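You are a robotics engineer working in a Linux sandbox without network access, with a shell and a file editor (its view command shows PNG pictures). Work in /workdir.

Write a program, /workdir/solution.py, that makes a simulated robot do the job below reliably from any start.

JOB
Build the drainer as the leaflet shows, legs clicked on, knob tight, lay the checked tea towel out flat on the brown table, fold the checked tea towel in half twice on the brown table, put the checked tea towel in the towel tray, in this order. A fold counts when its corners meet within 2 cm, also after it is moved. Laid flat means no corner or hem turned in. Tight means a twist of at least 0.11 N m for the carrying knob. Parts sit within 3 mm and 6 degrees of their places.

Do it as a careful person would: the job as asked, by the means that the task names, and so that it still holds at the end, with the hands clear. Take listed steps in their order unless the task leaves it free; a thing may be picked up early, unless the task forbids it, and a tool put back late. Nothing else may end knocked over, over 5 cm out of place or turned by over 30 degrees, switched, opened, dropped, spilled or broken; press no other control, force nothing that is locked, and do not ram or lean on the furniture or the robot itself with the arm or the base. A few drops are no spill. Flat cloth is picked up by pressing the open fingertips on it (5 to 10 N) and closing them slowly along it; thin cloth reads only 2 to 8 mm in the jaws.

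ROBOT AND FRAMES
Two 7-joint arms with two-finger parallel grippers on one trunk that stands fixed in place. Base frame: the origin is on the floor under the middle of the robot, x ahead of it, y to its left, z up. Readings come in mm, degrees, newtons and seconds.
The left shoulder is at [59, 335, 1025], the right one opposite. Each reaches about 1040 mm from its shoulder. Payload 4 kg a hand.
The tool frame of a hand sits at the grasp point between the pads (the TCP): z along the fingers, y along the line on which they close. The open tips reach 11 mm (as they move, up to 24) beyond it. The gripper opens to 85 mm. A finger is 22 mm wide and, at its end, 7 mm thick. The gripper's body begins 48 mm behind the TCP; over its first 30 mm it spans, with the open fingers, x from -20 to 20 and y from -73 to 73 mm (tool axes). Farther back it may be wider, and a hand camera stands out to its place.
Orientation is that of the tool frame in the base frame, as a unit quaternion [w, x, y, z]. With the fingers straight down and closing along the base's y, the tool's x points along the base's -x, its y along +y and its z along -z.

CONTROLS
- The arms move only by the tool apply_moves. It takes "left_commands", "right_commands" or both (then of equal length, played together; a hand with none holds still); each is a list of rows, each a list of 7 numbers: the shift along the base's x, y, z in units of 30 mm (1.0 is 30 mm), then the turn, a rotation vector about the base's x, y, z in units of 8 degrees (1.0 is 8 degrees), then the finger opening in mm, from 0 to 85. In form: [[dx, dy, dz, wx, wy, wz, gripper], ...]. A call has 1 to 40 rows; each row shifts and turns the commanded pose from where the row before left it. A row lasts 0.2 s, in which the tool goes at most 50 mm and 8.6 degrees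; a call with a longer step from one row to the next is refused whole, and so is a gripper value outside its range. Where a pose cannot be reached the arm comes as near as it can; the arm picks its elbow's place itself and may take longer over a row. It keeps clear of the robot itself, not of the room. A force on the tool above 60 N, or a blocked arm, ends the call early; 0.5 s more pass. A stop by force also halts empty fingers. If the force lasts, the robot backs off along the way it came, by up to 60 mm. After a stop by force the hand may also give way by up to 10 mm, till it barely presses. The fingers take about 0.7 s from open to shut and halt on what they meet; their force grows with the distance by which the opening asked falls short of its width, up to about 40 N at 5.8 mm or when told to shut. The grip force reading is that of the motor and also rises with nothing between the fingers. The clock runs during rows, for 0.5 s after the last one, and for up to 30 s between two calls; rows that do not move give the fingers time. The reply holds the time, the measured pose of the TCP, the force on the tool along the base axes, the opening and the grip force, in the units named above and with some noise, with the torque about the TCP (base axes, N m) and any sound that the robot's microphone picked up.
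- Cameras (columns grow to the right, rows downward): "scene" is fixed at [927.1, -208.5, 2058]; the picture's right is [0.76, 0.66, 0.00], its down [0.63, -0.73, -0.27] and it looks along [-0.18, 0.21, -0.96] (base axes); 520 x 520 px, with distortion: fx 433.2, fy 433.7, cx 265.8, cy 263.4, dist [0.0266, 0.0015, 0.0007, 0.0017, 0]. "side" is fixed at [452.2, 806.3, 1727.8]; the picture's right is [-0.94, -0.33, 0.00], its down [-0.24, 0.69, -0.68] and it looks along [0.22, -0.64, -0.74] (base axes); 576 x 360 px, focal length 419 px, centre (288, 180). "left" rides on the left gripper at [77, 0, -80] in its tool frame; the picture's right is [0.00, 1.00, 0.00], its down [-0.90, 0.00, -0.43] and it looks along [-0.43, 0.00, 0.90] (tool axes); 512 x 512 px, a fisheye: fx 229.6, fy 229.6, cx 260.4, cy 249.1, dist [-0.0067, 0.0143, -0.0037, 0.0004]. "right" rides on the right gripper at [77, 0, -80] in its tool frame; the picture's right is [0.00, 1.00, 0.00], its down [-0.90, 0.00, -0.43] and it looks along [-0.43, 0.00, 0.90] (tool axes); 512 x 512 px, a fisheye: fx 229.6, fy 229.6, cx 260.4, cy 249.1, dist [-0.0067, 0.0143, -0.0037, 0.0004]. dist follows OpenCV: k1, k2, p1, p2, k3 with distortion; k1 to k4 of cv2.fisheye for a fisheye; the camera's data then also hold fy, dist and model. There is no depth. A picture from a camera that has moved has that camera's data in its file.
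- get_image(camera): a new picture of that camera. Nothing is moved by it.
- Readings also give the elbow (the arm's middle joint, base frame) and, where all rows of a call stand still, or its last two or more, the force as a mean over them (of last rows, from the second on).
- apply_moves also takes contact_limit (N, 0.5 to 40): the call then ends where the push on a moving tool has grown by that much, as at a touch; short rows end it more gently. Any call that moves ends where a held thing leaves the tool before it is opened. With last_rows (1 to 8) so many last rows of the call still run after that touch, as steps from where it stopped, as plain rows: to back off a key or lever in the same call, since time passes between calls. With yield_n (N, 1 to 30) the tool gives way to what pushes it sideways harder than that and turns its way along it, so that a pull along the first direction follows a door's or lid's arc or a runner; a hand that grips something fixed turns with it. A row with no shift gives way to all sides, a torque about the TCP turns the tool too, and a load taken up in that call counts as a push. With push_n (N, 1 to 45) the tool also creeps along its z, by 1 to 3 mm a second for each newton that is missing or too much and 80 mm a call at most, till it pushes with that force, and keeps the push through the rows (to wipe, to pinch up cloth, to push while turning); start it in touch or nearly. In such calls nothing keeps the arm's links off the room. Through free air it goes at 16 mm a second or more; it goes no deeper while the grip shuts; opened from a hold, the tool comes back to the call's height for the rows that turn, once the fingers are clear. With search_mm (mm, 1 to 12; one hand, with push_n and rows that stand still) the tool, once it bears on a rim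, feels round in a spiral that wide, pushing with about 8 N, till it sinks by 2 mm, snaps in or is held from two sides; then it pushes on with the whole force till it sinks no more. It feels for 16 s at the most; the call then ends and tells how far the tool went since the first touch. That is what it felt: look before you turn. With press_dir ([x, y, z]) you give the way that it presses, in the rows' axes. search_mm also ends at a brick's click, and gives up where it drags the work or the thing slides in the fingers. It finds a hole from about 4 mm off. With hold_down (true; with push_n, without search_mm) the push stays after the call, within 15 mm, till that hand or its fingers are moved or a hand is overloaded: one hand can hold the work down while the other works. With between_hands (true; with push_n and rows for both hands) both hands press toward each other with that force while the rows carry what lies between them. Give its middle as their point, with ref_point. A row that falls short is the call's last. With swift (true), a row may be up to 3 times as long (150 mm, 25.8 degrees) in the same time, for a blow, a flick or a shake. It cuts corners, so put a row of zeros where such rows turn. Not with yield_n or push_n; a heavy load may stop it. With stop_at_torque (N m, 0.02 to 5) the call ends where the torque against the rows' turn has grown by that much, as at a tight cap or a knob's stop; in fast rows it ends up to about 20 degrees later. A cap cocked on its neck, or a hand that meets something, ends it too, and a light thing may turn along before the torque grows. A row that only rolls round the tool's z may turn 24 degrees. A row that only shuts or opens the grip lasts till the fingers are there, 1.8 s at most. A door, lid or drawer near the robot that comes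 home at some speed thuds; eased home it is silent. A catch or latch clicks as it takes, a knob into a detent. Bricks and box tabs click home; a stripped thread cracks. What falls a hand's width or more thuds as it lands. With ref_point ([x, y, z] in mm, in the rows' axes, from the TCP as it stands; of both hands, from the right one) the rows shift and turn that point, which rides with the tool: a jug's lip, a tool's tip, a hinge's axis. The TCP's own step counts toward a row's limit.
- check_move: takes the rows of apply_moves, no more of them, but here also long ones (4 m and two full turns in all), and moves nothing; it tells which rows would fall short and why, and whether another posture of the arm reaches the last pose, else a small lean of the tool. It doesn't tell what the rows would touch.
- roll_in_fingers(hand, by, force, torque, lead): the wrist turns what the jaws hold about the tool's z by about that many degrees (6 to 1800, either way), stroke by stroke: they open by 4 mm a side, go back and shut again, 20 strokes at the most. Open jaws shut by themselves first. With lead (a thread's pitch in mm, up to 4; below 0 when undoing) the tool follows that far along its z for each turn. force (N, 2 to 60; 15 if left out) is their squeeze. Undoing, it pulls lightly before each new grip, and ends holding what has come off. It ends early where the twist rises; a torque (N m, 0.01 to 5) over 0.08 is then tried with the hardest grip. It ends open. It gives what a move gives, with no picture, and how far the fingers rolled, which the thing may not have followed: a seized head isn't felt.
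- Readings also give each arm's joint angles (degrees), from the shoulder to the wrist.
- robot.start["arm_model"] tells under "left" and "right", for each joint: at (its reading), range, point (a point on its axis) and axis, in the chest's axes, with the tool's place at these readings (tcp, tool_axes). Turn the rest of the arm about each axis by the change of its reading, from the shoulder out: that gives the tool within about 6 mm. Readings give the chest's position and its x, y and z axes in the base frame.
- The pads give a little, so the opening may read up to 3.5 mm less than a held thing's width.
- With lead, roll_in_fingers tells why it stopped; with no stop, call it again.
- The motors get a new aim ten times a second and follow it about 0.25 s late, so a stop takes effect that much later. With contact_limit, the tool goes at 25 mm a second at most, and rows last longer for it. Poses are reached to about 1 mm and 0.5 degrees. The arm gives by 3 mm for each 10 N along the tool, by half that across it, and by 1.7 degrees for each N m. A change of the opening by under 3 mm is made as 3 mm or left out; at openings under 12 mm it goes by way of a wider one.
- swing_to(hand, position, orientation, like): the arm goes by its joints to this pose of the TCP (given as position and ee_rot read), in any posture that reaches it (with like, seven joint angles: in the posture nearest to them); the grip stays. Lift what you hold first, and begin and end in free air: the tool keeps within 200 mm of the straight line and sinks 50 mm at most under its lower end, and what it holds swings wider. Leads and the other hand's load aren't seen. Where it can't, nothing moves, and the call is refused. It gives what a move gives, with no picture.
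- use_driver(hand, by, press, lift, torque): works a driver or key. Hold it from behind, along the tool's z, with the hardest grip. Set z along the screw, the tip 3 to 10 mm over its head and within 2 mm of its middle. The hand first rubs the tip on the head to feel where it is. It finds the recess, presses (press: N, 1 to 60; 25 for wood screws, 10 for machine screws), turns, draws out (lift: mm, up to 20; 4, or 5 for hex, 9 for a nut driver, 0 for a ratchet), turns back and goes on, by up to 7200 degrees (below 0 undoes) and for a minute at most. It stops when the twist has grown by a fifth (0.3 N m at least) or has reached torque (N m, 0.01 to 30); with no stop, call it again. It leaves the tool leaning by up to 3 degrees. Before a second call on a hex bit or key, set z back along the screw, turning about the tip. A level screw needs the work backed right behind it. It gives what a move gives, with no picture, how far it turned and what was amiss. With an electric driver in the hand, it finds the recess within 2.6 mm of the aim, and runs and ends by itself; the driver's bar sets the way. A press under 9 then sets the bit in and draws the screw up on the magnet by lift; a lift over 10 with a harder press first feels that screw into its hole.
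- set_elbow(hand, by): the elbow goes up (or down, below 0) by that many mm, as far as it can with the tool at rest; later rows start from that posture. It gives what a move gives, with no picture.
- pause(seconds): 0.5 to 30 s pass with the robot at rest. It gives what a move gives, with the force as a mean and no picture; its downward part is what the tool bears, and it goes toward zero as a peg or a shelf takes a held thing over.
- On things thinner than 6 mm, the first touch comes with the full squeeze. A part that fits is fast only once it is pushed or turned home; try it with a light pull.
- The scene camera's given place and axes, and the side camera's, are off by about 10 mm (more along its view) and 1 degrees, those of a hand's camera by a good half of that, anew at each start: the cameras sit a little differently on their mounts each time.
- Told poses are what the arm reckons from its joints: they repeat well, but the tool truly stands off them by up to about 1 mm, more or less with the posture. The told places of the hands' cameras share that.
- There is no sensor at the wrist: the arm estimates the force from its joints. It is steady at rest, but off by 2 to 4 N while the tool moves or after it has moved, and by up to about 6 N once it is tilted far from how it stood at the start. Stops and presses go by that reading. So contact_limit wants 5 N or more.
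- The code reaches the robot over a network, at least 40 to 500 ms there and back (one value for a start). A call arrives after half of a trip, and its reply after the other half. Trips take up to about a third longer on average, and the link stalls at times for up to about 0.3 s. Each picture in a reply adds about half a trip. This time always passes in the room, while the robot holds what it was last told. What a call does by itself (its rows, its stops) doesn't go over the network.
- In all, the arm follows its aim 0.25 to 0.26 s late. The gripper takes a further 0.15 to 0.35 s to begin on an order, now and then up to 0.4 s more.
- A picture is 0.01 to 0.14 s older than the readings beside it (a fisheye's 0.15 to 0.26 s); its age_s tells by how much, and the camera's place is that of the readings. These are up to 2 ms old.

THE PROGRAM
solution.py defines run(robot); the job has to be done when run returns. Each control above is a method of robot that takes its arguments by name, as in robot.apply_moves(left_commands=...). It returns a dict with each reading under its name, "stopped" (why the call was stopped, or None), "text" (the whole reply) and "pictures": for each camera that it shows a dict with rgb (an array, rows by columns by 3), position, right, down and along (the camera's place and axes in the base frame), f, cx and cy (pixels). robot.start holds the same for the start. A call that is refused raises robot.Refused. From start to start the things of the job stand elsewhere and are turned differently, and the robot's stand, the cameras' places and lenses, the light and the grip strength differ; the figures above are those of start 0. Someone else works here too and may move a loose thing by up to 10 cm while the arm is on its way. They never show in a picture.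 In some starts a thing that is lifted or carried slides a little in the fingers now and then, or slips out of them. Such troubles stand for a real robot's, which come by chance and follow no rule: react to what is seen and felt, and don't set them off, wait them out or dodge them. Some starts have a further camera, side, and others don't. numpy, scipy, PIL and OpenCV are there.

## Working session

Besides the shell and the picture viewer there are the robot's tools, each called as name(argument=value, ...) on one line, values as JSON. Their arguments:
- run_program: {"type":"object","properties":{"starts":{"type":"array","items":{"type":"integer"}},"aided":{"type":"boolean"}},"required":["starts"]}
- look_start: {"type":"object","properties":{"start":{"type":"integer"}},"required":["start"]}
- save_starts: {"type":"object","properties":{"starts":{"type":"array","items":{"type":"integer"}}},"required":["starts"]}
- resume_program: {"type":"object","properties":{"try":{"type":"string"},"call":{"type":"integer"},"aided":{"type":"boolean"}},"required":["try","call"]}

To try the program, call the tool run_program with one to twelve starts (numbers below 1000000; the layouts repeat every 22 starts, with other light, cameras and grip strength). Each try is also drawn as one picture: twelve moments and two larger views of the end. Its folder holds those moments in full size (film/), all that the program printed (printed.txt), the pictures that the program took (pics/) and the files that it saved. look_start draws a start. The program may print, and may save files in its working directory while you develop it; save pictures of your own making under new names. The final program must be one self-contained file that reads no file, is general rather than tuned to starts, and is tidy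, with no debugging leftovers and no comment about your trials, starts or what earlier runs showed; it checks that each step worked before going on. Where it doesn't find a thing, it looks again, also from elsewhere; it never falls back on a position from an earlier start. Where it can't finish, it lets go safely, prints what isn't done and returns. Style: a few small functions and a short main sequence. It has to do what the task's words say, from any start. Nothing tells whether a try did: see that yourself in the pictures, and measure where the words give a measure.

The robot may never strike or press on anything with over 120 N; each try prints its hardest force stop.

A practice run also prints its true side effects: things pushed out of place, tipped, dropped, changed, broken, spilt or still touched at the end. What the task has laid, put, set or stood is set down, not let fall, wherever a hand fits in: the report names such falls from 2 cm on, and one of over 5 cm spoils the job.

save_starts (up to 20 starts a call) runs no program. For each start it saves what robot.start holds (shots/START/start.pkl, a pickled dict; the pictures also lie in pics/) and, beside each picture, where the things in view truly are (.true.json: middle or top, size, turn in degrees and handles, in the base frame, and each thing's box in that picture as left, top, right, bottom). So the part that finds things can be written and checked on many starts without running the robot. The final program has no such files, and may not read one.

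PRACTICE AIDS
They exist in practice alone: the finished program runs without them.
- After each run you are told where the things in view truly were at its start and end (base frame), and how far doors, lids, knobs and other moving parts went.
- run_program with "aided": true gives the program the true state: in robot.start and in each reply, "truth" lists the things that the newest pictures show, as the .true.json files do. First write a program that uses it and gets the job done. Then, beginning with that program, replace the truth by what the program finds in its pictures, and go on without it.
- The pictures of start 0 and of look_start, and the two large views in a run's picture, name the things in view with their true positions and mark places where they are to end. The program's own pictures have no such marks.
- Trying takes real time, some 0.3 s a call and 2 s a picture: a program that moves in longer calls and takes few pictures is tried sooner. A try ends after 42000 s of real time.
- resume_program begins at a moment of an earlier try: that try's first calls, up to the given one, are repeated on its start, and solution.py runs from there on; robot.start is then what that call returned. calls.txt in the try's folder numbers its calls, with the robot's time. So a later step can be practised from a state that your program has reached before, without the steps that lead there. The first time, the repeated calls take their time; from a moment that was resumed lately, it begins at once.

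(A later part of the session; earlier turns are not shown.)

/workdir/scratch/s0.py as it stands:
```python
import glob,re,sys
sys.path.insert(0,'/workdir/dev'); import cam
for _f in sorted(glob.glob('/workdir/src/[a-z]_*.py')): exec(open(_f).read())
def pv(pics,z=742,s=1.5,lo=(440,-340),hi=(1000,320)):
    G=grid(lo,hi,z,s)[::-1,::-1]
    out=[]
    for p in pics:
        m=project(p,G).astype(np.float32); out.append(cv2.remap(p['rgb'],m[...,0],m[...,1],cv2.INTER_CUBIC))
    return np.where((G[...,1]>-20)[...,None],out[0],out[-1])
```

run_program(starts=[1000,1001,1002,1003,1004,1005,1006,1007,1008,1009,1010,1011], aided=false)

```text
start 1000: the program ran to its end; ended at 1112 s after 557 calls; force stops 0; side effects: none; picture: runs/029_start1000/film.png
truly, at the start (base frame, mm): drainer base middle [613.0, 371.0, 754.0], turned -85.0 degrees; hole plate middle [823.0, 326.0, 755.0], turned -82.0 degrees; cutlery cup middle [636.0, 225.0, 789.0], turned -68.0 degrees; cutlery cup middle [722.0, 146.0, 789.0], turned -64.0 degrees; cutlery cup middle [703.0, -31.0, 789.0], turned -88.0 degrees; cutlery cup middle [693.0, 50.0, 789.0], turned -116.0 degrees; marker ring middle [602.0, -139.0, 744.0], turned -71.0 degrees; drainer leg middle [535.0, 222.0, 773.0], turned -96.0 degrees; drainer leg middle [659.0, 122.0, 773.0], turned -119.0 degrees; drainer leg middle [572.0, 253.0, 773.0], turned -85.0 degrees; drainer leg middle [580.0, 90.0, 773.0], turned -78.0 degrees; carrying knob middle [613.0, -30.0, 773.0], turned -82.0 degrees; checked tea towel middle [820.0, -42.0, 759.0], its own corners [[788.0, -34.0, 741.0], [814.0, -189.0, 741.0], [760.0, 1.0, 767.0], [782.0, 147.0, 746.0]], 17% lying open; brown table top [810.0, -10.0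, 740.0], turned -90.0 degrees; towel tray top [695.0, -420.0, 744.0], turned -90.0 degrees
truly, at the end (base frame, mm): drainer base middle [613.0, 371.0, 754.0], turned -84.0 degrees; hole plate middle [614.0, 370.0, 828.0], turned -84.0 degrees; cutlery cup middle [644.0, 407.0, 797.0], turned -72.0 degrees; cutlery cup middle [653.0, 339.0, 797.0], turned -37.0 degrees; cutlery cup middle [584.0, 332.0, 797.0], turned -84.0 degrees; cutlery cup middle [578.0, 401.0, 797.0], turned -113.0 degrees; marker ring middle [614.0, 370.0, 823.0], turned -80.0 degrees; drainer leg middle [687.0, 310.0, 789.0], turned -75.0 degrees; drainer leg middle [539.0, 432.0, 789.0], turned -144.0 degrees; drainer leg middle [674.0, 445.0, 789.0], turned 150.0 degrees; drainer leg middle [552.0, 296.0, 789.0], turned -76.0 degrees; carrying knob middle [614.0, 370.0, 865.0], turned -81.0 degrees; checked tea towel middle [698.0, -429.0, 747.0], its own corners [[566.0, -503.0, 749.0], [567.0, -511.0, 747.0], [568.0, -516.0, 745.0], [574.0, -507.0, 750.0]], 27% lying open; brown table top [810.0, -10.0, 740.0], turned -90.0 degrees; towel tray top [695.0, -420.0, 744.0], turned -90.0 degrees; towel tray middle [695.0, -420.0, 755.0], turned -90.0 degrees
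t 1112.4

start 1001: the program ran to its end; ended at 1478 s after 746 calls; force stops 0; side effects: none; picture: runs/029_start1001/film.png
truly, at the start (base frame, mm): drainer base middle [612.0, 368.0, 754.0], turned -81.0 degrees; hole plate middle [818.0, 341.0, 755.0], turned -84.0 degrees; cutlery cup middle [720.0, 170.0, 789.0], turned -75.0 degrees; cutlery cup middle [627.0, 128.0, 789.0], turned -72.0 degrees; cutlery cup middle [728.0, 85.0, 789.0], turned -84.0 degrees; cutlery cup middle [653.0, -91.0, 789.0], turned -52.0 degrees; marker ring middle [562.0, -62.0, 744.0], turned -89.0 degrees; drainer leg middle [618.0, 228.0, 773.0], turned -72.0 degrees; drainer leg middle [536.0, 220.0, 773.0], turned -54.0 degrees; drainer leg middle [592.0, 187.0, 773.0], turned -107.0 degrees; drainer leg middle [526.0, 143.0, 773.0], turned -92.0 degrees; carrying knob middle [558.0, 27.0, 773.0], turned -78.0 degrees; checked tea towel middle [820.0, -42.0, 759.0], its own corners [[788.0, -34.0, 741.0], [814.0, -189.0, 741.0], [760.0, 1.0, 767.0], [782.0, 147.0, 746.0]], 17% lying open; brown table top [810.0, -10.0, 740.0], turned -90.0 degrees; towel tray top [695.0, -420.0, 744.0], turned -90.0 degrees; towel tray middle [695.0, -420.0, 755.0], turned -90.0 degrees
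truly, at the end (base frame, mm): drainer base middle [612.0, 368.0, 754.0], turned -81.0 degrees; hole plate middle [612.0, 369.0, 828.0], turned -81.0 degrees; cutlery cup middle [573.0, 397.0, 797.0], turned 6.0 degrees; cutlery cup middle [641.0, 406.0, 797.0], turned -72.0 degrees; cutlery cup middle [652.0, 340.0, 797.0], turned -51.0 degrees; cutlery cup middle [584.0, 329.0, 797.0], turned -54.0 degrees; marker ring middle [612.0, 369.0, 823.0], turned -61.0 degrees; drainer leg middle [669.0, 446.0, 789.0], turned -71.0 degrees; drainer leg middle [690.0, 311.0, 789.0], turned -29.0 degrees; drainer leg middle [534.0, 425.0, 789.0], turned -92.0 degrees; drainer leg middle [556.0, 290.0, 789.0], turned -91.0 degrees; carrying knob middle [612.0, 369.0, 865.0], turned -74.0 degrees; checked tea towel middle [695.0, -421.0, 748.0], its own corners [[569.0, -503.0, 750.0], [571.0, -517.0, 750.0], [564.0, -515.0, 745.0], [584.0, -508.0, 752.0]], 26% lying open; brown table top [810.0, -10.0, 740.0], turned -90.0 degrees; towel tray top [694.0, -420.0, 744.0], turned -90.0 degrees; towel tray middle [694.0, -420.0, 755.0], turned -90.0 degrees
t 1478.0

start 1002: the program ran to its end; ended at 1162 s after 553 calls; force stops 0; side effects: none; picture: runs/029_start1002/film.png
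truly, at the start (base frame, mm): drainer base middle [621.0, 352.0, 754.0], turned -89.0 degrees; hole plate middle [807.0, 352.0, 755.0], turned -84.0 degrees; cutlery cup middle [720.0, 103.0, 789.0], turned -55.0 degrees; cutlery cup middle [658.0, 212.0, 789.0], turned -84.0 degrees; cutlery cup middle [717.0, -66.0, 789.0], turned -104.0 degrees; cutlery cup middle [625.0, 50.0, 789.0], turned -80.0 degrees; marker ring middle [630.0, -129.0, 744.0], turned -56.0 degrees; drainer leg middle [592.0, 149.0, 773.0], turned -93.0 degrees; drainer leg middle [532.0, 180.0, 773.0], turned -97.0 degrees; drainer leg middle [685.0, 6.0, 773.0], turned -93.0 degrees; drainer leg middle [570.0, 63.0, 773.0], turned -104.0 degrees; carrying knob middle [552.0, 20.0, 773.0], turned -97.0 degrees; checked tea towel middle [820.0, -42.0, 759.0], its own corners [[788.0, -34.0, 741.0], [814.0, -189.0, 741.0], [760.0, 1.0, 767.0], [782.0, 147.0, 746.0]], 17% lying open; brown table top [810.0, -10.0, 740.0], turned -90.0 degrees; towel tray top [695.0, -420.0, 744.0], turned -90.0 degrees; towel tray middle [695.0, -420.0, 755.0], turned -90.0 degrees
truly, at the end (base frame, mm): drainer base middle [621.0, 353.0, 754.0], turned -90.0 degrees; hole plate middle [621.0, 353.0, 828.0], turned -90.0 degrees; cutlery cup middle [656.0, 319.0, 797.0], turned -34.0 degrees; cutlery cup middle [654.0, 386.0, 797.0], turned -83.0 degrees; cutlery cup middle [587.0, 318.0, 797.0], turned -105.0 degrees; cutlery cup middle [588.0, 387.0, 797.0], turned -89.0 degrees; marker ring middle [621.0, 353.0, 823.0], turned -72.0 degrees; drainer leg middle [689.0, 285.0, 789.0], turned -53.0 degrees; drainer leg middle [689.0, 421.0, 789.0], turned -99.0 degrees; drainer leg middle [553.0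, 285.0, 789.0], turned -77.0 degrees; drainer leg middle [553.0, 421.0, 789.0], turned -126.0 degrees; carrying knob middle [621.0, 353.0, 865.0], turned -120.0 degrees; checked tea towel middle [690.0, -423.0, 747.0], its own corners [[566.0, -509.0, 748.0], [565.0, -512.0, 747.0], [565.0, -516.0, 745.0], [572.0, -514.0, 753.0]], 26% lying open; brown table top [810.0, -10.0, 740.0], turned -90.0 degrees; towel tray top [694.0, -420.0, 744.0], turned -90.0 degrees; towel tray middle [694.0, -420.0, 755.0], turned -90.0 degrees
t 1161.4

start 1003: the program ran to its end; ended at 1135 s after 551 calls; force stops 0; side effects: none; picture: runs/029_start1003/film.png
truly, at the start (base frame, mm): drainer base middle [627.0, 373.0, 754.0], turned -88.0 degrees; hole plate middle [812.0, 411.0, 755.0], turned -88.0 degrees; cutlery cup middle [665.0, 212.0, 789.0], turned -103.0 degrees; cutlery cup middle [706.0, 61.0, 789.0], turned -90.0 degrees; cutlery cup middle [641.0, 129.0, 789.0], turned -89.0 degrees; cutlery cup middle [641.0, -75.0, 789.0], turned -112.0 degrees; marker ring middle [627.0, -177.0, 744.0], turned -88.0 degrees; drainer leg middle [589.0, 203.0, 773.0], turned -67.0 degrees; drainer leg middle [535.0, 244.0, 773.0], turned -79.0 degrees; drainer leg middle [602.0, 256.0, 773.0], turned -75.0 degrees; drainer leg middle [681.0, -2.0, 773.0], turned -75.0 degrees; carrying knob middle [561.0, 27.0, 773.0], turned -101.0 degrees; checked tea towel middle [820.0, -42.0, 759.0], its own corners [[788.0, -34.0, 741.0], [814.0, -189.0, 741.0], [760.0, 1.0, 767.0], [782.0, 147.0, 746.0]], 17% lying open; brown table top [810.0, -10.0, 740.0], turned -90.0 degrees; towel tray top [695.0, -420.0, 744.0], turned -90.0 degrees; towel tray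 middle [695.0, -420.0, 755.0], turned -90.0 degrees
truly, at the end (base frame, mm): drainer base middle [627.0, 372.0, 754.0], turned -88.0 degrees; hole plate middle [627.0, 372.0, 828.0], turned -88.0 degrees; cutlery cup middle [659.0, 407.0, 797.0], turned -99.0 degrees; cutlery cup middle [592.0, 404.0, 797.0], turned -90.0 degrees; cutlery cup middle [661.0, 339.0, 797.0], turned -67.0 degrees; cutlery cup middle [593.0, 336.0, 797.0], turned -113.0 degrees; marker ring middle [627.0, 373.0, 823.0], turned 110.0 degrees; drainer leg middle [557.0, 438.0, 789.0], turned -79.0 degrees; drainer leg middle [697.0, 307.0, 789.0], turned -66.0 degrees; drainer leg middle [693.0, 443.0, 789.0], turned -138.0 degrees; drainer leg middle [561.0, 302.0, 789.0], turned -57.0 degrees; carrying knob middle [627.0, 372.0, 865.0], turned -96.0 degrees; checked tea towel middle [695.0, -432.0, 747.0], its own corners [[566.0, -515.0, 749.0], [565.0, -517.0, 748.0], [566.0, -520.0, 745.0], [573.0, -519.0, 751.0]], 26% lying open; brown table top [810.0, -10.0, 740.0], turned -90.0 degrees; towel tray top [693.0, -421.0, 744.0], turned -90.0 degrees; towel tray middle [693.0, -421.0, 755.0], turned -90.0 degrees
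t 1135.0

start 1004: the program ran to its end; ended at 2694 s after 1311 calls; force stops 0; side effects: none; picture: runs/029_start1004/film.png
truly, at the start (base frame, mm): drainer base middle [608.0, 363.0, 754.0], turned -80.0 degrees; hole plate middle [816.0, 372.0, 755.0], turned -90.0 degrees; cutlery cup middle [722.0, 223.0, 789.0], turned -89.0 degrees; cutlery cup middle [707.0, 136.0, 789.0], turned -73.0 degrees; cutlery cup middle [687.0, 25.0, 789.0], turned -70.0 degrees; cutlery cup middle [683.0, -106.0, 789.0], turned -94.0 degrees; marker ring middle [617.0, -59.0, 744.0], turned -113.0 degrees; drainer leg middle [594.0, 210.0, 773.0], turned -68.0 degrees; drainer leg middle [540.0, 233.0, 773.0], turned -60.0 degrees; drainer leg middle [655.0, 239.0, 773.0], turned -88.0 degrees; drainer leg middle [579.0, 43.0, 773.0], turned -126.0 degrees; carrying knob middle [612.0, 95.0, 773.0], turned -74.0 degrees; checked tea towel middle [820.0, -42.0, 759.0], its own corners [[788.0, -34.0, 741.0], [814.0, -189.0, 741.0], [760.0, 1.0, 767.0], [782.0, 147.0, 746.0]], 17% lying open; brown table top [810.0, -10.0, 740.0], turned -90.0 degrees; towel tray top [695.0, -420.0, 744.0], turned -90.0 degrees; towel tray middle [695.0, -420.0, 755.0], turned -90.0 degrees
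truly, at the end (base frame, mm): drainer base middle [608.0, 363.0, 754.0], turned -80.0 degrees; hole plate middle [608.0, 364.0, 828.0], turned -80.0 degrees; cutlery cup middle [637.0, 402.0, 797.0], turned -69.0 degrees; cutlery cup middle [649.0, 336.0, 797.0], turned -40.0 degrees; cutlery cup middle [569.0, 390.0, 797.0], turned -72.0 degrees; cutlery cup middle [580.0, 324.0, 797.0], turned -169.0 degrees; marker ring middle [609.0, 363.0, 823.0], turned -68.0 degrees; drainer leg middle [530.0, 418.0, 789.0], turned -67.0 degrees; drainer leg middle [687.0, 307.0, 789.0], turned -40.0 degrees; drainer leg middle [664.0, 441.0, 789.0], turned -169.0 degrees; drainer leg middle [553.0, 284.0, 789.0], turned -132.0 degrees; carrying knob middle [608.0, 364.0, 865.0], turned -69.0 degrees; checked tea towel middle [709.0, -19.0, 743.0], its own corners [[540.0, -286.0, 741.0], [517.0, 225.0, 741.0], [867.0, 137.0, 741.0], [841.0, -166.0, 742.0]], 90% lying open; brown table top [810.0, -10.0, 740.0], turned -90.0 degrees; towel tray top [695.0, -420.0, 744.0], turned -90.0 degrees; towel tray middle [695.0, -420.0, 755.0], turned -90.0 degrees
Stopped, as the towel does not come to lie flat. Not done: lay the towel flat, fold it twice and put it in the tray.
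t 2694.2

start 1005: the program ran to its end; ended at 1204 s after 664 calls; force stops 0; side effects: cd cup on the floor; picture: runs/029_start1005/film.png
truly, at the start (base frame, mm): drainer base middle [622.0, 400.0, 754.0], turned -83.0 degrees; hole plate middle [812.0, 355.0, 755.0], turned -89.0 degrees; cutlery cup middle [753.0, 220.0, 789.0], turned -86.0 degrees; cutlery cup middle [673.0, 115.0, 789.0], turned -123.0 degrees; cutlery cup middle [675.0, 31.0, 789.0], turned -109.0 degrees; cutlery cup middle [716.0, -141.0, 789.0], turned -71.0 degrees; marker ring middle [565.0, -116.0, 744.0], turned -69.0 degrees; drainer leg middle [662.0, 246.0, 773.0], turned -60.0 degrees; drainer leg middle [607.0, 260.0, 773.0], turned -106.0 degrees; drainer leg middle [605.0, 80.0, 773.0], turned -72.0 degrees; drainer leg middle [615.0, -20.0, 773.0], turned -66.0 degrees; carrying knob middle [634.0, -72.0, 773.0], turned -110.0 degrees; checked tea towel middle [820.0, -42.0, 759.0], its own corners [[788.0, -34.0, 741.0], [814.0, -189.0, 741.0], [760.0, 1.0, 767.0], [782.0, 147.0, 746.0]], 17% lying open; brown table top [810.0, -10.0, 740.0], turned -90.0 degrees; towel tray top [695.0, -420.0, 744.0], turned -90.0 degrees
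truly, at the end (base frame, mm): drainer base middle [621.0, 399.0, 754.0], turned -83.0 degrees; hole plate middle [621.0, 399.0, 828.0], turned -83.0 degrees; cutlery cup middle [651.0, 437.0, 797.0], turned -88.0 degrees; cutlery cup middle [659.0, 368.0, 797.0], turned -95.0 degrees; cutlery cup middle [234.0, -282.0, 26.0], turned 42.0 degrees; cutlery cup middle [582.0, 427.0, 797.0], turned -80.0 degrees; marker ring middle [620.0, 399.0, 823.0], turned -82.0 degrees; drainer leg middle [696.0, 340.0, 789.0], turned -46.0 degrees; drainer leg middle [680.0, 475.0, 789.0], turned -97.0 degrees; drainer leg middle [545.0, 459.0, 789.0], turned -99.0 degrees; drainer leg middle [561.0, 323.0, 789.0], turned -74.0 degrees; carrying knob middle [621.0, 399.0, 865.0], turned -106.0 degrees; checked tea towel middle [820.0, -42.0, 759.0], its own corners [[788.0, -34.0, 741.0], [814.0, -189.0, 741.0], [760.0, 1.0, 767.0], [782.0, 147.0, 746.0]], 17% lying open; brown table top [810.0, -10.0, 740.0], turned -90.0 degrees; towel tray top [695.0, -420.0, 744.0], turned -90.0 degrees; towel tray middle [695.0, -420.0, 755.0], turned -90.0 degrees
Stopped, as a cup is not to be found. Not done: build the drainer; lay the towel flat, fold it twice and put it in the tray.
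t 1204.1

start 1006: the program ran to its end; ended at 414 s after 274 calls; force stops 0; side effects: cd leg on the floor; picture: runs/029_start1006/film.png
truly, at the start (base frame, mm): drainer base middle [618.0, 418.0, 754.0], turned -100.0 degrees; hole plate middle [812.0, 379.0, 755.0], turned -93.0 degrees; cutlery cup middle [708.0, 165.0, 789.0], turned -66.0 degrees; cutlery cup middle [624.0, 180.0, 789.0], turned -95.0 degrees; cutlery cup middle [624.0, 37.0, 789.0], turned -106.0 degrees; cutlery cup middle [652.0, -111.0, 789.0], turned -68.0 degrees; marker ring middle [553.0, -57.0, 744.0], turned -89.0 degrees; drainer leg middle [594.0, 123.0, 773.0], turned -83.0 degrees; drainer leg middle [590.0, 245.0, 773.0], turned -76.0 degrees; drainer leg middle [523.0, 144.0, 773.0], turned -80.0 degrees; drainer leg middle [532.0, 74.0, 773.0], turned -98.0 degrees; carrying knob middle [558.0, 16.0, 773.0], turned -76.0 degrees; checked tea towel middle [820.0, -42.0, 759.0], its own corners [[788.0, -34.0, 741.0], [814.0, -189.0, 741.0], [760.0, 1.0, 767.0], [782.0, 147.0, 746.0]], 17% lying open; brown table top [810.0, -10.0, 740.0], turned -90.0 degrees; towel tray top [695.0, -420.0, 744.0], turned -90.0 degrees
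truly, at the end (base frame, mm): drainer base middle [618.0, 418.0, 754.0], turned -100.0 degrees; hole plate middle [812.0, 379.0, 755.0], turned -93.0 degrees; cutlery cup middle [708.0, 165.0, 789.0], turned -66.0 degrees; cutlery cup middle [624.0, 180.0, 789.0], turned -95.0 degrees; cutlery cup middle [624.0, 37.0, 789.0], turned -106.0 degrees; cutlery cup middle [652.0, -111.0, 789.0], turned -68.0 degrees; marker ring middle [553.0, -57.0, 744.0], turned -89.0 degrees; drainer leg middle [673.0, 339.0, 789.0], turned -42.0 degrees; drainer leg middle [697.0, 473.0, 789.0], turned -130.0 degrees; drainer leg middle [564.0, 497.0, 789.0], turned -78.0 degrees; drainer leg middle [124.0, 208.0, 8.0], turned -142.0 degrees; carrying knob middle [559.0, 15.0, 773.0], turned -76.0 degrees; checked tea towel middle [820.0, -42.0, 759.0], its own corners [[788.0, -34.0, 741.0], [814.0, -189.0, 741.0], [760.0, 1.0, 767.0], [782.0, 147.0, 746.0]], 17% lying open; brown table top [810.0, -10.0, 740.0], turned -90.0 degrees; towel tray top [695.0, -420.0, 744.0], turned -90.0 degrees; towel tray middle [695.0, -420.0, 755.0], turned -90.0 degrees
Stopped, as a leg is not to be found. Not done: build the drainer; lay the towel flat, fold it twice and put it in the tray.
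t 414.3

start 1007: the program ran to its end; ended at 1258 s after 517 calls; force stops 0; side effects: none; picture: runs/029_start1007/film.png
truly, at the start (base frame, mm): drainer base middle [616.0, 348.0, 754.0], turned -99.0 degrees; hole plate middle [813.0, 370.0, 755.0], turned -88.0 degrees; cutlery cup middle [681.0, 200.0, 789.0], turned -96.0 degrees; cutlery cup middle [615.0, 127.0, 789.0], turned -84.0 degrees; cutlery cup middle [682.0, 32.0, 789.0], turned -79.0 degrees; cutlery cup middle [714.0, -74.0, 789.0], turned -123.0 degrees; marker ring middle [563.0, 63.0, 744.0], turned -90.0 degrees; drainer leg middle [597.0, 193.0, 773.0], turned -89.0 degrees; drainer leg middle [560.0, 169.0, 773.0], turned -78.0 degrees; drainer leg middle [546.0, 133.0, 773.0], turned -98.0 degrees; drainer leg middle [682.0, 94.0, 773.0], turned -118.0 degrees; carrying knob middle [566.0, 7.0, 773.0], turned -108.0 degrees; checked tea towel middle [820.0, -42.0, 759.0], its own corners [[788.0, -34.0, 741.0], [814.0, -189.0, 741.0], [760.0, 1.0, 767.0], [782.0, 147.0, 746.0]], 17% lying open; brown table top [810.0, -10.0, 740.0], turned -90.0 degrees; towel tray top [695.0, -420.0, 744.0], turned -90.0 degrees; towel tray middle [695.0, -420.0, 755.0], turned -90.0 degrees
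truly, at the end (base frame, mm): drainer base middle [616.0, 348.0, 754.0], turned -99.0 degrees; hole plate middle [616.0, 348.0, 828.0], turned -99.0 degrees; cutlery cup middle [656.0, 376.0, 797.0], turned -94.0 degrees; cutlery cup middle [645.0, 308.0, 797.0], turned -72.0 degrees; cutlery cup middle [588.0, 386.0, 797.0], turned -80.0 degrees; cutlery cup middle [577.0, 319.0, 797.0], turned -125.0 degrees; marker ring middle [616.0, 348.0, 823.0], turned -66.0 degrees; drainer leg middle [694.0, 405.0, 789.0], turned 164.0 degrees; drainer leg middle [673.0, 270.0, 789.0], turned -61.0 degrees; drainer leg middle [560.0, 426.0, 789.0], turned -114.0 degrees; drainer leg middle [538.0, 292.0, 789.0], turned 162.0 degrees; carrying knob middle [616.0, 348.0, 865.0], turned -101.0 degrees; checked tea towel middle [694.0, -418.0, 747.0], its own corners [[575.0, -512.0, 748.0], [569.0, -511.0, 747.0], [572.0, -514.0, 745.0], [583.0, -515.0, 750.0]], 26% lying open; brown table top [810.0, -10.0, 740.0], turned -90.0 degrees; towel tray top [695.0, -420.0, 744.0], turned -90.0 degrees; towel tray middle [695.0, -420.0, 755.0], turned -90.0 degrees
t 1257.5

start 1008: the program ran to its end; ended at 1145 s after 555 calls; force stops 0; side effects: none; picture: runs/029_start1008/film.png
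truly, at the start (base frame, mm): drainer base middle [614.0, 362.0, 754.0], turned -96.0 degrees; hole plate middle [810.0, 387.0, 755.0], turned -88.0 degrees; cutlery cup middle [711.0, 114.0, 789.0], turned -94.0 degrees; cutlery cup middle [609.0, 108.0, 789.0], turned -87.0 degrees; cutlery cup middle [622.0, 37.0, 789.0], turned -87.0 degrees; cutlery cup middle [714.0, -56.0, 789.0], turned -65.0 degrees; marker ring middle [623.0, -82.0, 744.0], turned -111.0 degrees; drainer leg middle [615.0, 206.0, 773.0], turned -115.0 degrees; drainer leg middle [533.0, 189.0, 773.0], turned -129.0 degrees; drainer leg middle [613.0, 167.0, 773.0], turned -99.0 degrees; drainer leg middle [684.0, 54.0, 773.0], turned -73.0 degrees; carrying knob middle [553.0, 23.0, 773.0], turned -90.0 degrees; checked tea towel middle [820.0, -42.0, 759.0], its own corners [[788.0, -34.0, 741.0], [814.0, -189.0, 741.0], [760.0, 1.0, 767.0], [782.0, 147.0, 746.0]], 17% lying open; brown table top [810.0, -10.0, 740.0], turned -90.0 degrees; towel tray top [695.0, -420.0, 744.0], turned -90.0 degrees; towel tray middle [695.0, -420.0, 755.0], turned -90.0 degrees
truly, at the end (base frame, mm): drainer base middle [612.0, 359.0, 754.0], turned -98.0 degrees; hole plate middle [612.0, 358.0, 828.0], turned -98.0 degrees; cutlery cup middle [650.0, 388.0, 797.0], turned -98.0 degrees; cutlery cup middle [639.0, 319.0, 797.0], turned -67.0 degrees; cutlery cup middle [584.0, 396.0, 797.0], turned -87.0 degrees; cutlery cup middle [573.0, 329.0, 797.0], turned -66.0 degrees; marker ring middle [612.0, 358.0, 823.0], turned -119.0 degrees; drainer leg middle [688.0, 417.0, 789.0], turned -139.0 degrees; drainer leg middle [670.0, 282.0, 789.0], turned -118.0 degrees; drainer leg middle [554.0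, 435.0, 789.0], turned -69.0 degrees; drainer leg middle [535.0, 300.0, 789.0], turned -32.0 degrees; carrying knob middle [612.0, 358.0, 865.0], turned -144.0 degrees; checked tea towel middle [696.0, -428.0, 747.0], its own corners [[567.0, -506.0, 748.0], [566.0, -514.0, 747.0], [569.0, -519.0, 745.0], [572.0, -508.0, 752.0]], 27% lying open; brown table top [810.0, -10.0, 740.0], turned -90.0 degrees; towel tray top [694.0, -420.0, 744.0], turned -90.0 degrees; towel tray middle [694.0, -420.0, 755.0], turned -90.0 degrees
t 1144.9

start 1009: the program ran to its end; ended at 1170 s after 589 calls; force stops 0; side effects: none; picture: runs/029_start1009/film.png
truly, at the start (base frame, mm): drainer base middle [614.0, 406.0, 754.0], turned -84.0 degrees; hole plate middle [817.0, 376.0, 755.0], turned -84.0 degrees; cutlery cup middle [711.0, 206.0, 789.0], turned -69.0 degrees; cutlery cup middle [636.0, 123.0, 789.0], turned -75.0 degrees; cutlery cup middle [713.0, 98.0, 789.0], turned -90.0 degrees; cutlery cup middle [653.0, -121.0, 789.0], turned -111.0 degrees; marker ring middle [596.0, -49.0, 744.0], turned -72.0 degrees; drainer leg middle [593.0, 234.0, 773.0], turned -121.0 degrees; drainer leg middle [530.0, 199.0, 773.0], turned -105.0 degrees; drainer leg middle [565.0, 168.0, 773.0], turned -104.0 degrees; drainer leg middle [681.0, -3.0, 773.0], turned -67.0 degrees; carrying knob middle [599.0, 10.0, 773.0], turned -84.0 degrees; checked tea towel middle [820.0, -42.0, 759.0], its own corners [[788.0, -34.0, 741.0], [814.0, -189.0, 741.0], [760.0, 1.0, 767.0], [782.0, 147.0, 746.0]], 17% lying open; brown table top [810.0, -10.0, 740.0], turned -90.0 degrees; towel tray top [695.0, -420.0, 744.0], turned -90.0 degrees; towel tray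 middle [695.0, -420.0, 755.0], turned -90.0 degrees
truly, at the end (base frame, mm): drainer base middle [615.0, 406.0, 754.0], turned -84.0 degrees; hole plate middle [615.0, 405.0, 828.0], turned -84.0 degrees; cutlery cup middle [654.0, 374.0, 797.0], turned -53.0 degrees; cutlery cup middle [646.0, 442.0, 797.0], turned -72.0 degrees; cutlery cup middle [578.0, 434.0, 797.0], turned -85.0 degrees; cutlery cup middle [584.0, 368.0, 797.0], turned -107.0 degrees; marker ring middle [615.0, 406.0, 823.0], turned -13.0 degrees; drainer leg middle [675.0, 481.0, 789.0], turned -119.0 degrees; drainer leg middle [689.0, 345.0, 789.0], turned -83.0 degrees; drainer leg middle [540.0, 467.0, 789.0], turned -168.0 degrees; drainer leg middle [554.0, 332.0, 789.0], turned -49.0 degrees; carrying knob middle [615.0, 405.0, 865.0], turned -85.0 degrees; checked tea towel middle [691.0, -425.0, 747.0], its own corners [[565.0, -507.0, 748.0], [564.0, -514.0, 747.0], [565.0, -516.0, 746.0], [570.0, -510.0, 752.0]], 26% lying open; brown table top [810.0, -10.0, 740.0], turned -90.0 degrees; towel tray top [694.0, -420.0, 744.0], turned -90.0 degrees; towel tray middle [694.0, -420.0, 755.0], turned -90.0 degrees
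t 1170.3

start 1010: the program ran to its end; ended at 1836 s after 766 calls; force stops 0; side effects: none; picture: runs/029_start1010/film.png
truly, at the start (base frame, mm): drainer base middle [614.0, 421.0, 754.0], turned -99.0 degrees; hole plate middle [818.0, 348.0, 755.0], turned -89.0 degrees; cutlery cup middle [723.0, 211.0, 789.0], turned -71.0 degrees; cutlery cup middle [662.0, 120.0, 789.0], turned -81.0 degrees; cutlery cup middle [706.0, -39.0, 789.0], turned -99.0 degrees; cutlery cup middle [678.0, 44.0, 789.0], turned -92.0 degrees; marker ring middle [633.0, -123.0, 744.0], turned -87.0 degrees; drainer leg middle [632.0, 192.0, 773.0], turned -120.0 degrees; drainer leg middle [627.0, 274.0, 773.0], turned -62.0 degrees; drainer leg middle [589.0, 228.0, 773.0], turned -81.0 degrees; drainer leg middle [602.0, 147.0, 773.0], turned -100.0 degrees; carrying knob middle [615.0, -35.0, 773.0], turned -97.0 degrees; checked tea towel middle [820.0, -42.0, 759.0], its own corners [[788.0, -34.0, 741.0], [814.0, -189.0, 741.0], [760.0, 1.0, 767.0], [782.0, 147.0, 746.0]], 17% lying open; brown table top [810.0, -10.0, 740.0], turned -90.0 degrees; towel tray top [695.0, -420.0, 744.0], turned -90.0 degrees
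truly, at the end (base frame, mm): drainer base middle [614.0, 422.0, 754.0], turned -100.0 degrees; hole plate middle [615.0, 422.0, 828.0], turned -99.0 degrees; cutlery cup middle [654.0, 449.0, 797.0], turned -74.0 degrees; cutlery cup middle [644.0, 382.0, 797.0], turned -70.0 degrees; cutlery cup middle [576.0, 394.0, 797.0], turned -101.0 degrees; cutlery cup middle [588.0, 462.0, 797.0], turned -94.0 degrees; marker ring middle [614.0, 422.0, 823.0], turned -101.0 degrees; drainer leg middle [559.0, 500.0, 789.0], turned -134.0 degrees; drainer leg middle [693.0, 477.0, 789.0], turned -66.0 degrees; drainer leg middle [670.0, 343.0, 789.0], turned -80.0 degrees; drainer leg middle [536.0, 366.0, 789.0], turned -109.0 degrees; carrying knob middle [615.0, 422.0, 865.0], turned -151.0 degrees; checked tea towel middle [691.0, -420.0, 748.0], its own corners [[560.0, -510.0, 745.0], [580.0, -509.0, 759.0], [568.0, -505.0, 749.0], [567.0, -505.0, 747.0]], 26% lying open; brown table top [810.0, -10.0, 740.0], turned -90.0 degrees; towel tray top [692.0, -420.0, 744.0], turned -90.0 degrees; towel tray middle [692.0, -420.0, 755.0], turned -90.0 degrees
t 1835.6

start 1011: the program ran to its end; ended at 1197 s after 549 calls; force stops 0; side effects: none; picture: runs/029_start1011/film.png
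truly, at the start (base frame, mm): drainer base middle [614.0, 411.0, 754.0], turned -75.0 degrees; hole plate middle [811.0, 269.0, 755.0], turned -91.0 degrees; cutlery cup middle [655.0, 260.0, 789.0], turned -101.0 degrees; cutlery cup middle [705.0, 33.0, 789.0], turned -97.0 degrees; cutlery cup middle [671.0, 124.0, 789.0], turned -90.0 degrees; cutlery cup middle [620.0, 52.0, 789.0], turned -99.0 degrees; marker ring middle [580.0, -81.0, 744.0], turned -88.0 degrees; drainer leg middle [566.0, 243.0, 773.0], turned -120.0 degrees; drainer leg middle [549.0, 164.0, 773.0], turned -54.0 degrees; drainer leg middle [546.0, 15.0, 773.0], turned -93.0 degrees; drainer leg middle [668.0, -34.0, 773.0], turned -96.0 degrees; carrying knob middle [639.0, -95.0, 773.0], turned -59.0 degrees; checked tea towel middle [820.0, -42.0, 759.0], its own corners [[788.0, -34.0, 741.0], [814.0, -189.0, 741.0], [760.0, 1.0, 767.0], [782.0, 147.0, 746.0]], 17% lying open; brown table top [810.0, -10.0, 740.0], turned -90.0 degrees; towel tray top [695.0, -420.0, 744.0], turned -90.0 degrees
truly, at the end (base frame, mm): drainer base middle [613.0, 411.0, 754.0], turned -76.0 degrees; hole plate middle [613.0, 411.0, 828.0], turned -76.0 degrees; cutlery cup middle [638.0, 453.0, 797.0], turned -101.0 degrees; cutlery cup middle [588.0, 371.0, 797.0], turned -95.0 degrees; cutlery cup middle [656.0, 387.0, 797.0], turned -51.0 degrees; cutlery cup middle [573.0, 437.0, 797.0], turned -98.0 degrees; marker ring middle [614.0, 412.0, 823.0], turned -85.0 degrees; drainer leg middle [663.0, 494.0, 789.0], turned -113.0 degrees; drainer leg middle [695.0, 361.0, 789.0], turned -21.0 degrees; drainer leg middle [531.0, 461.0, 789.0], turned -107.0 degrees; drainer leg middle [563.0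, 329.0, 789.0], turned 48.0 degrees; carrying knob middle [613.0, 411.0, 865.0], turned -60.0 degrees; checked tea towel middle [692.0, -426.0, 747.0], its own corners [[563.0, -503.0, 751.0], [565.0, -516.0, 748.0], [567.0, -519.0, 745.0], [573.0, -514.0, 750.0]], 26% lying open; brown table top [810.0, -10.0, 740.0], turned -90.0 degrees; towel tray top [693.0, -420.0, 744.0], turned -90.0 degrees; towel tray middle [693.0, -420.0, 755.0], turned -90.0 degrees
t 1196.7
```

```bash
cd /workdir; for s in 1000 1001 1002 1003 1004 1005 1006 1007 1008 1009 1010 1011; do echo "== $s $(sh rl.sh 029 $s | tr '\n' ' ' | cut -c1-700)"; done
```

```text
== 1000 s[602,99,742,104,1,-7] low0 OK278 s[630,112,818,299,3,-7] low0 OK606 s[631,29,818,140,6,-5] low0 OK667 s[632,29,818,175,15,-1] low0 OK726  CLOTH t729 END 729 
== 1001 s[630,31,818,51,5,6] low0 OK546 s[631,111,818,294,6,-13] low0 OK613  SLIP cup t644 #311 [632,260,964] thud f649 |[712,149,766,373,-87,-20] g(cup,[798,169,754,193,14,3]) low-13 s[650,64,754,240,7,13] low-3 f717 |[609,-14,766,420,-45,-77] g(cup,[649,55,755,240,-15,-26]) low-9  SLIP cup t769 #395 [655,64,886] f773 |[697,5,766,417,-49,-75] g(cup,[744,74,754,235,0,-18]) low-10 s[637,94,822,230,48,57] low-3 OK869 s[632,30,818,179,15,0] low0 OK931  CLOTH t934 END 934 
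== 1002 s[589,183,776,177,8,0] low-0 OK215 s[560,142,742,176,8,0] low0 OK311 s[630,140,818,295,3,-7] low0 OK642 s[634,30,818,183,22,1] low0 OK750  CLOTH t754 END 754 
== 1003 s[589,211,776,166,7,-1] low-0 OK208 s[561,184,743,192,14,3] low0 OK307 s[630,29,818,132,5,-5] low0 OK669 s[631,29,818,169,7,-1] low0 OK727  CLOTH t730 END 730 
== 1004 s[686,227,818,75,2,7] low0 OK554 s[630,84,818,298,3,-7] low-0 OK625 s[631,29,818,148,6,-4] low0 OK689 s[634,30,818,179,22,0] low0  SLIP cup t745 #374 [621,276,965] thud f751 |[694,201,766,687,-75,49] g(cup,[768,153,754,147,12,-8]) low-10 s[637,130,754,100,2,-14] low-1 f815 |[622,212,766,640,-15,88] g(cup,[636,133,755,280,-5,29]) low-10 s[631,19,820,280,10,-59] low1 OK909  CLOTH t911 END 911 
== 1005 s[631,183,787,139,6,-5] low-0 OK372 s[631,240,818,25,7,3] low-0 OK633  SLIP cup t704 #318 [673,32,950] f712 s[631,29,818,138,6,-5] low0  SLIP cup t807 #389 [656,216,963] thud f813 |[717,199,766,408,-60,-66] g(cup,[776,266,754,48,10,11]) low-10 s[650,64,754,60,7,13]  SLIP cup t858 #423 [649,64,965] thud thud f862 s[632,179,818,119,14,-26] low-0 OK967 f1017 f1108 END 1204 
== 1006  SLIP leg t191 #117 [532,73,909] thud f197 f301 END 414 
== 1007 s[630,28,818,129,5,-6] low0 OK713 s[634,30,818,183,22,1] low1 OK793  CLOTH t796 END 796 
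== 1008 s[630,227,776,240,3,7] low-0 OK206 s[629,226,742,278,-1,7] low-0 OK304 s[645,198,818,36,6,4] low0 OK590 s[634,30,818,184,21,1] low0 OK748  CLOTH t752 END 752 
== 1009 f150 OK222 s[645,59,776,226,5,5] low-2 OK284 s[631,29,818,145,6,-4] low0 OK706 s[632,29,818,157,13,-5] low0 OK771  CLOTH t774 END 774 
== 1010 s[616,211,743,126,8,-12] low0 OK352 s[631,170,818,34,6,4] low-0 OK662 s[630,28,818,129,5,-6] low0 OK784 s[632,29,818,175,14,-1] low0 OK859  CLOTH t863 END 863 
== 1011 s[590,126,776,143,12,-8] low-1 OK235 s[686,196,787,108,2,-7] low-0 OK397 s[631,29,818,170,7,-1] low0 OK780  CLOTH t783 END 783 
```

```bash
cd /workdir && for s in 1001 1010 1004; do echo "== $s"; sh cl.sh 029 $s | tail -n +2 | cut -c1-170; done
```

```text
== 1001
S1 (271,123,288,89) a0.182 b0.36 |open l(785,109) l(787,102) r(777,-24) r(786,-26) str385 
S2 (514,294,466,294) a0.830 b0.33 |hem0/1 l(793,219) r(774,-231) r(771,-222) str437 
S3 (496,366,514,377) a1.009 b0.29 |hem2/-1 l(525,201) r(536,-239) l(530,193) str420 
S4 (508,266,502,292) a0.784 b0.39 |hem1/1 l(765,224) r(772,-208) T(5.7,4),(1.5,38)>(2.1,37),(1.5,37) str420 
S5 (512,370,510,360) a1.017 b0.30 |fold l(696,226) r(700,-256) 
S6 (512,182,510,176) a0.512 b0.37 
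S7 (464,170,472,184) a0.451 b0.33 
S8 (498,176,504,174) a0.487 b0.33 T(3.9,8),(2.4,37)>(2.4,38),(2.4,37) !!#686 133reach !!#687 134reach !!#689 134reach !!#690 134reach !!#696 135reach !!#700 136reach 
S9 (248,188,252,182) a0.255 b0.34 
S10 (248,188,252,182) a0.256 b0.34 
S11 (246,180,242,192) a0.248 b0.36 !!#734 145reach 
S12 (256,187,236,180) a0.255 b0.35 !!DONE
== 1010
S1 (271,118,279,97) a0.184 b0.35 |open l(786,106) l(790,100) r(780,-23) T(2.4,35),(5.7,5)>(2.4,36),(3.2,36) str257 
S2 (329,281,296,237) a0.466 b0.39 |hem-5/1 l(760,85) r(717,-172) r(713,-166) str506 draw_-FAIL 
S3 (176,213,172,213) a0.185 b0.32 |hem44/1 l(730,109) l(728,103) r(818,10) T(3.5,36),(3.5,4)>(3.5,35),(2.7,35) str127 
S4 (366,241,372,235) a0.472 b0.40 |hem-87/-1 l(886,113) r(605,94) draw_-FAIL 
S5 (272,104,269,121) a0.225 b0.45 |hem-27/-1 l(807,100) r(706,-83) str422 
S6 (414,251,224,376) a0.529 b0.43 |hem-59/-1 r(520,203) l(669,229) T(4.9,4),(1.9,36)>(1.9,35),(1.9,35) str140 
S7 (338,253,214,313) a0.426 b0.41 |hem93/-1 l(510,-92) r(758,-153) str258 
S8 (271,258,397,144) a0.449 b0.38 |hem-43/1 l(744,-7) r(590,-172) str419 
S9 (470,368,490,336) a0.952 b0.45 |hem0/-1 l(531,194) r(545,-228) T(5.9,5),(5.1,4)>(1.9,35),(0.0,28) r(549,-226) str404 
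S10 (506,282,502,266) a0.760 b0.37 |hem-0/1 l(762,227) r(753,-209) T(5.9,4),(5.9,4)>(0.0,28),(2.4,35) l(759,225) str420 
S11 (498,372,506,370) a1.019 b0.38 |fold l(703,239) r(706,-235) 
S12 (510,178,516,188) a0.514 b0.32 
S13 (436,180,444,176) a0.438 b0.33 
S14 (476,182,476,174) a0.473 b0.33 !!#706 167reach !!#707 168reach !!#709 168reach !!#710 168reach !!#716 169reach !!#720 171reach 
S15 (252,186,252,184) a0.258 b0.32 
S16 (254,186,252,184) a0.258 b0.32 
S17 (250,188,252,170) a0.250 b0.32 !!#754 181reach 
S18 (252,192,248,172) a0.255 b0.35 !!DONE
== 1004
S1 (274,120,283,95) a0.183 b0.35 |open l(786,109) r(776,-22) draw_-FAIL 
S2 (194,138,168,126) a0.160 b0.38 |hem8/-1 l(723,-63) r(724,-175) str134 
S3 (332,218,280,96) a0.332 b0.44 |hem63/-1 l(517,-112) l(524,-107) r(732,-110) str258 
S4 (437,199,252,313) a0.491 b0.37 |hem-49/-1 r(521,131) l(709,179) str198 
S5 (328,214,278,315) a0.454 b0.38 |hem-7/1 l(791,53) r(748,-193) str242 
S6 (374,278,368,346) a0.661 b0.34 |hem-86/-1 l(850,141) r(548,114) l(842,133) str289 
S7 (442,374,424,320) a0.814 b0.28 |hem-87/-1 l(850,162) r(511,116) str338 
S8 (474,361,380,292) a0.806 b0.46 |hem1/1 l(818,199) r(768,-213) r(764,-205) r(761,-199) pinch-FAIL 
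S9 (267,223,238,141) a0.248 b0.49 |hem46/-1 l(612,23) r(778,-57) str323 
S10 (433,292,276,166) a0.439 b0.42 |hem55/-1 l(511,-176) T(3.1,18)>(2.7,38) r(704,-261) str206 
S11 (382,189,318,217) a0.438 b0.42 |hem-8/1 l(717,177) r(682,-132) l(714,172) T(5.5,4),(2.3,36)>(3.9,37),(2.3,36) str305 
S12 (394,372,410,366) a0.798 b0.33 |hem-1/-1 l(532,167) r(525,-178) l(538,155) r(531,-169) T(7.0,4),(7.0,6)>(3.5,4),(2.3,37) str307 
S13 (412,366,350,372) a0.763 b0.36 |hem1/1 l(819,164) r(832,-178) str356 
S14 (412,370,406,370) a0.832 b0.32 |hem-91/-1 l(862,163) r(553,155) T(5.1,1),(3.1,37)>(0.0,30),(3.1,38) l(855,153) l(851,150) str297 
S15 (380,368,372,310) a0.731 b0.37 |hem-87/-1 l(817,177) r(521,137) T(5.5,0),(6.2,3)>(0.0,30),(3.9,37) l(813,171) r(523,133) r(529,127) str284 
S16 (386,338,325,315) a0.649 b0.36 |hem-2/1 l(819,114) r(772,-202) str322 
S17 (414,367,406,356) a0.813 b0.32 |hem3/-1 l(521,143) r(527,-204) r(534,-194) r(539,-189) str325 
S18 (412,375,356,372) a0.798 b0.32 |hem-2/1 l(841,155) r(829,-193) r(824,-185) r(819,-179) str330 
S19 (398,366,409,375) a0.811 b0.33 |hem5/-1 l(525,135) r(547,-211) r(553,-200) r(558,-195) str324 
S20 (406,376,352,377) a0.783 b0.34 |hem-2/1 l(840,147) r(822,-193) r(818,-181) str322 
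S21 (392,365,411,376) a0.802 b0.32 |hem96/-1 l(579,-225) r(886,-180) str307 
S22 (374,356,336,372) a0.751 b0.39 |hem85/-1 l(526,-172) r(797,-214) r(791,-206) r(787,-200) str259 
S23 (451,380,273,357) a0.714 b0.36 |hem-6/1 l(836,209) r(799,-174) str372 
S24 (476,366,478,368) a0.966 b0.37 |hem1/-1 l(514,193) r(519,-206) r(525,-198) str386 draw_-FAIL 
S25 (216,226,311,220) a0.326 b0.40 |hem43/-1 l(554,-76) r(742,-138) str214 
S26 (362,221,245,244) a0.405 b0.44 |hem63/-1 l(513,-130) r(666,-203) str177 
S27 (279,260,264,250) a0.404 b0.41 |hem-12/1 l(775,121) r(721,-94) str387 
S28 (447,291,507,346) a0.884 b0.42 |hem-100/-1 l(866,184) r(606,212) r(610,206) str262 
S29 (342,332,335,340) a0.687 b0.39 |hem88/-1 l(532,-166) r(803,-200) l(537,-161) r(799,-195) r(791,-186) str249 
S30 (418,375,276,327) a0.697 b0.39 |hem-6/1 l(831,205) r(791,-152) r(785,-142) str342 !!DONE
```

```bash
cd /workdir && cat scratch/sv.py; ls runs | grep -E '^02[4-9]' | tr '\n' ' '; for r in runs/028_start2* runs/027_*; do if grep -q 'TRUE done' $r/log.txt; then echo "== $r"; grep -E 'TRUE survey|TRUE done' $r/log.txt | tail -9 | sed -E 's/^ +//; s/open \S+//; s/TRUE //' | awk '{print $2,$NF}' | sed -n '1,2p;4,9p'; fi; done | cut -c1-150 | head -100
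```

```text
exec(open('/workdir/scratch/s0.py').read())
import sys
def surveys(run,s):
    fs=sorted((x for x in glob.glob(f'/workdir/runs/{run}_start{s}/pics/*.png') if '/000_' not in x),key=lambda x:int(x.split('/')[-1].split('_')[0]))
    L=open(f'/workdir/runs/{run}_start{s}/log.txt').read()
    cams=dict((int(a),b) for a,b in re.findall(r'pic (\d+) (left|right|scene)',L))
    out={}
    for n,p in re.findall(r'SURVEY (\d+) pic (\d+)',L):
        p=int(p); idx=[p-1,p] if cams[p]=='right' and cams.get(p-1)=='left' and cams.get(p-2)!='zz' else [p]
        ps=[cam.load(fs[i-1]) for i in idx]
        if len(ps)==2 and np.linalg.norm(ps[0]['position']-ps[1]['position'])>330: ps=ps[1:]
        out[int(n)]=ps
    return out
def sheet(items,cols=4,s=1.6,lo=(450,-330),hi=(960,310),name='m'):
    ims=[]
    for tag,ps in items:
        im=pv(ps,s=s,lo=lo,hi=hi).copy(); cv2.putText(im,tag,(4,14),0,.5,(255,255,0),1); ims.append(im)
    while len(ims)%cols: ims.append(ims[0]*0)
    cv2.imwrite(f'/workdir/v/{name}.png',np.vstack([np.hstack(ims[i:i+cols]) for i in range(0,len(ims),cols)])[...,::-1])
if __name__=='__main__':
    items=[]
    for a in sys.argv[2:]:
        s,*ns=a.split(':'); S=surveys(sys.argv[1],s)
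        items+=[(f'{s}:{n}',S[n]) for n in (map(int,ns[0].split(',')) if ns else S)]
    sheet(items)
024_start146 025_start200 025_start201 025_start202 025_start203 025_start204 025_start205 025_start206 025_start207 025_start208 025_start209 025_start210 025_start211 027_start200 027_start201 027_start202 027_start203 027_start204 027_start205 027_start206 027_start207 027_start208 027_start209 027_start210 027_start211 028_start212 028_start213 028_start214 028_start215 028_start216 028_start217 028_start218 028_start219 028_start220 028_start221 028_start222 028_start223 029_start1000 029_start1001 029_start1002 029_start1003 029_start1004 029_start1005 029_start1006 029_start1007 029_start1008 029_start1009 029_start1010 029_start1011 == runs/028_start214
((882,254,741),(888,-257,741),(519,-261,741),(513,252,741)) (511,630,369,369,632,513)
((534,257,741),(535,-257,741),(531,-257,742),(531,257,743)) (514,514,4,3,514,514)
((476,-117,736),(990,-120,741),(989,-124,742),(475,-121,740)) (514,513,4,5,515,514)
((537,-118,746),(536,-120,744),(537,-124,743),(540,-121,748)) (3,6,4,4,5,6)
((537,-118,746),(536,-120,744),(537,-124,743),(540,-121,748)) (3,6,4,4,5,6)
((472,-116,741),(471,-118,738),(472,-121,738),(475,-120,744)) (3,5,3,5,7,6)
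((565,-507,749),(565,-511,748),(564,-515,747),(573,-511,750)) (4,8,4,9,8,10)
((565,-507,749),(565,-511,748),(564,-515,747),(573,-511,750)) (4,8,4,9,8,10)
== runs/028_start218
((899,242,741),(884,-267,741),(516,-255,752),(525,258,741)) (509,627,368,374,636,513)
((533,261,741),(533,-256,741),(530,-255,751),(530,261,743)) (517,516,10,3,517,516)
((474,-115,737),(990,-111,741),(988,-114,753),(473,-119,739)) (516,514,12,4,517,515)
((535,-122,744),(538,-124,743),(538,-129,741),(536,-124,747)) (3,8,5,3,4,8)
((535,-122,744),(538,-124,743),(538,-129,741),(536,-124,747)) (3,8,5,3,4,8)
((470,-121,739),(473,-123,737),(478,-128,728),(471,-124,741)) (4,15,11,3,4,15)
((569,-512,749),(570,-516,747),(573,-519,745),(573,-515,751)) (4,9,4,5,5,7)
((569,-512,749),(570,-516,747),(573,-519,745),(573,-515,751)) (4,9,4,5,5,7)
== runs/028_start219
((892,241,749),(888,-265,741),(517,-263,742),(521,250,741)) (506,628,371,371,632,513)
((532,256,741),(536,-260,741),(531,-259,744),(530,256,743)) (516,515,5,2,516,515)
((477,-118,728),(988,-111,741),(987,-115,745),(474,-122,736)) (511,510,5,9,514,513)
((535,-120,743),(538,-125,743),(539,-130,741),(538,-122,750)) (5,10,5,7,7,12)
((535,-120,743),(538,-125,743),(539,-130,741),(538,-122,750)) (5,10,5,7,7,12)
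((471,-120,732),(473,-125,732),(477,-129,728),(470,-123,740)) (5,11,6,8,8,15)
((565,-504,748),(565,-510,746),(568,-513,745),(569,-507,752)) (6,9,4,6,7,9)
((565,-504,748),(565,-510,746),(568,-513,745),(569,-507,752)) (6,9,4,6,7,9)
== runs/028_start220
((882,240,741),(889,-275,741),(520,-281,752),(512,233,741)) (515,634,369,370,632,514)
((533,240,741),(534,-275,741),(531,-276,754),(529,239,742)) (515,516,13,4,514,515)
((472,-135,734),(986,-133,741),(986,-135,754),(473,-139,740)) (514,514,13,7,513,513)
((533,-142,746),(536,-141,744),(536,-148,741),(536,-145,751)) (3,8,7,6,8,10)
((533,-142,746),(536,-141,744),(536,-148,741),(536,-145,751)) (3,8,7,6,8,10)
((471,-141,734),(473,-140,734),(479,-146,725),(472,-144,741)) (2,13,12,7,8,17)
((565,-509,750),(567,-509,748),(570,-513,745),(571,-513,753)) (2,8,5,7,7,8)
((565,-509,750),(567,-509,748),(570,-513,745),(571,-513,753)) (2,8,5,7,7,8)
== runs/027_start200
((788,-34,741),(814,-189,741),(760,1,767),(782,147,746)) (157,51,199,181,337,149)
== runs/027_start210
((788,-34,741),(814,-189,741),(760,1,767),(782,147,746)) (157,51,199,181,337,149)
((691,264,741),(709,-247,741),(505,-247,585),(483,246,567)) (511,565,256,271,569,493)
((777,14,741),(769,-33,756),(731,-218,741),(647,87,741)) (49,236,189,149,171,316)
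((605,-190,743),(849,-33,741),(847,48,741),(476,33,731)) (290,339,81,257,378,371)
((606,139,741),(620,-201,741),(733,-222,741),(753,176,741)) (340,382,114,151,399,398)
((632,-128,751),(716,-77,749),(780,-186,741),(819,2,741)) (98,159,126,227,130,192)
((458,176,16),(295,-94,1),(541,-155,1),(493,15,25)) (315,341,253,165,227,178)
```

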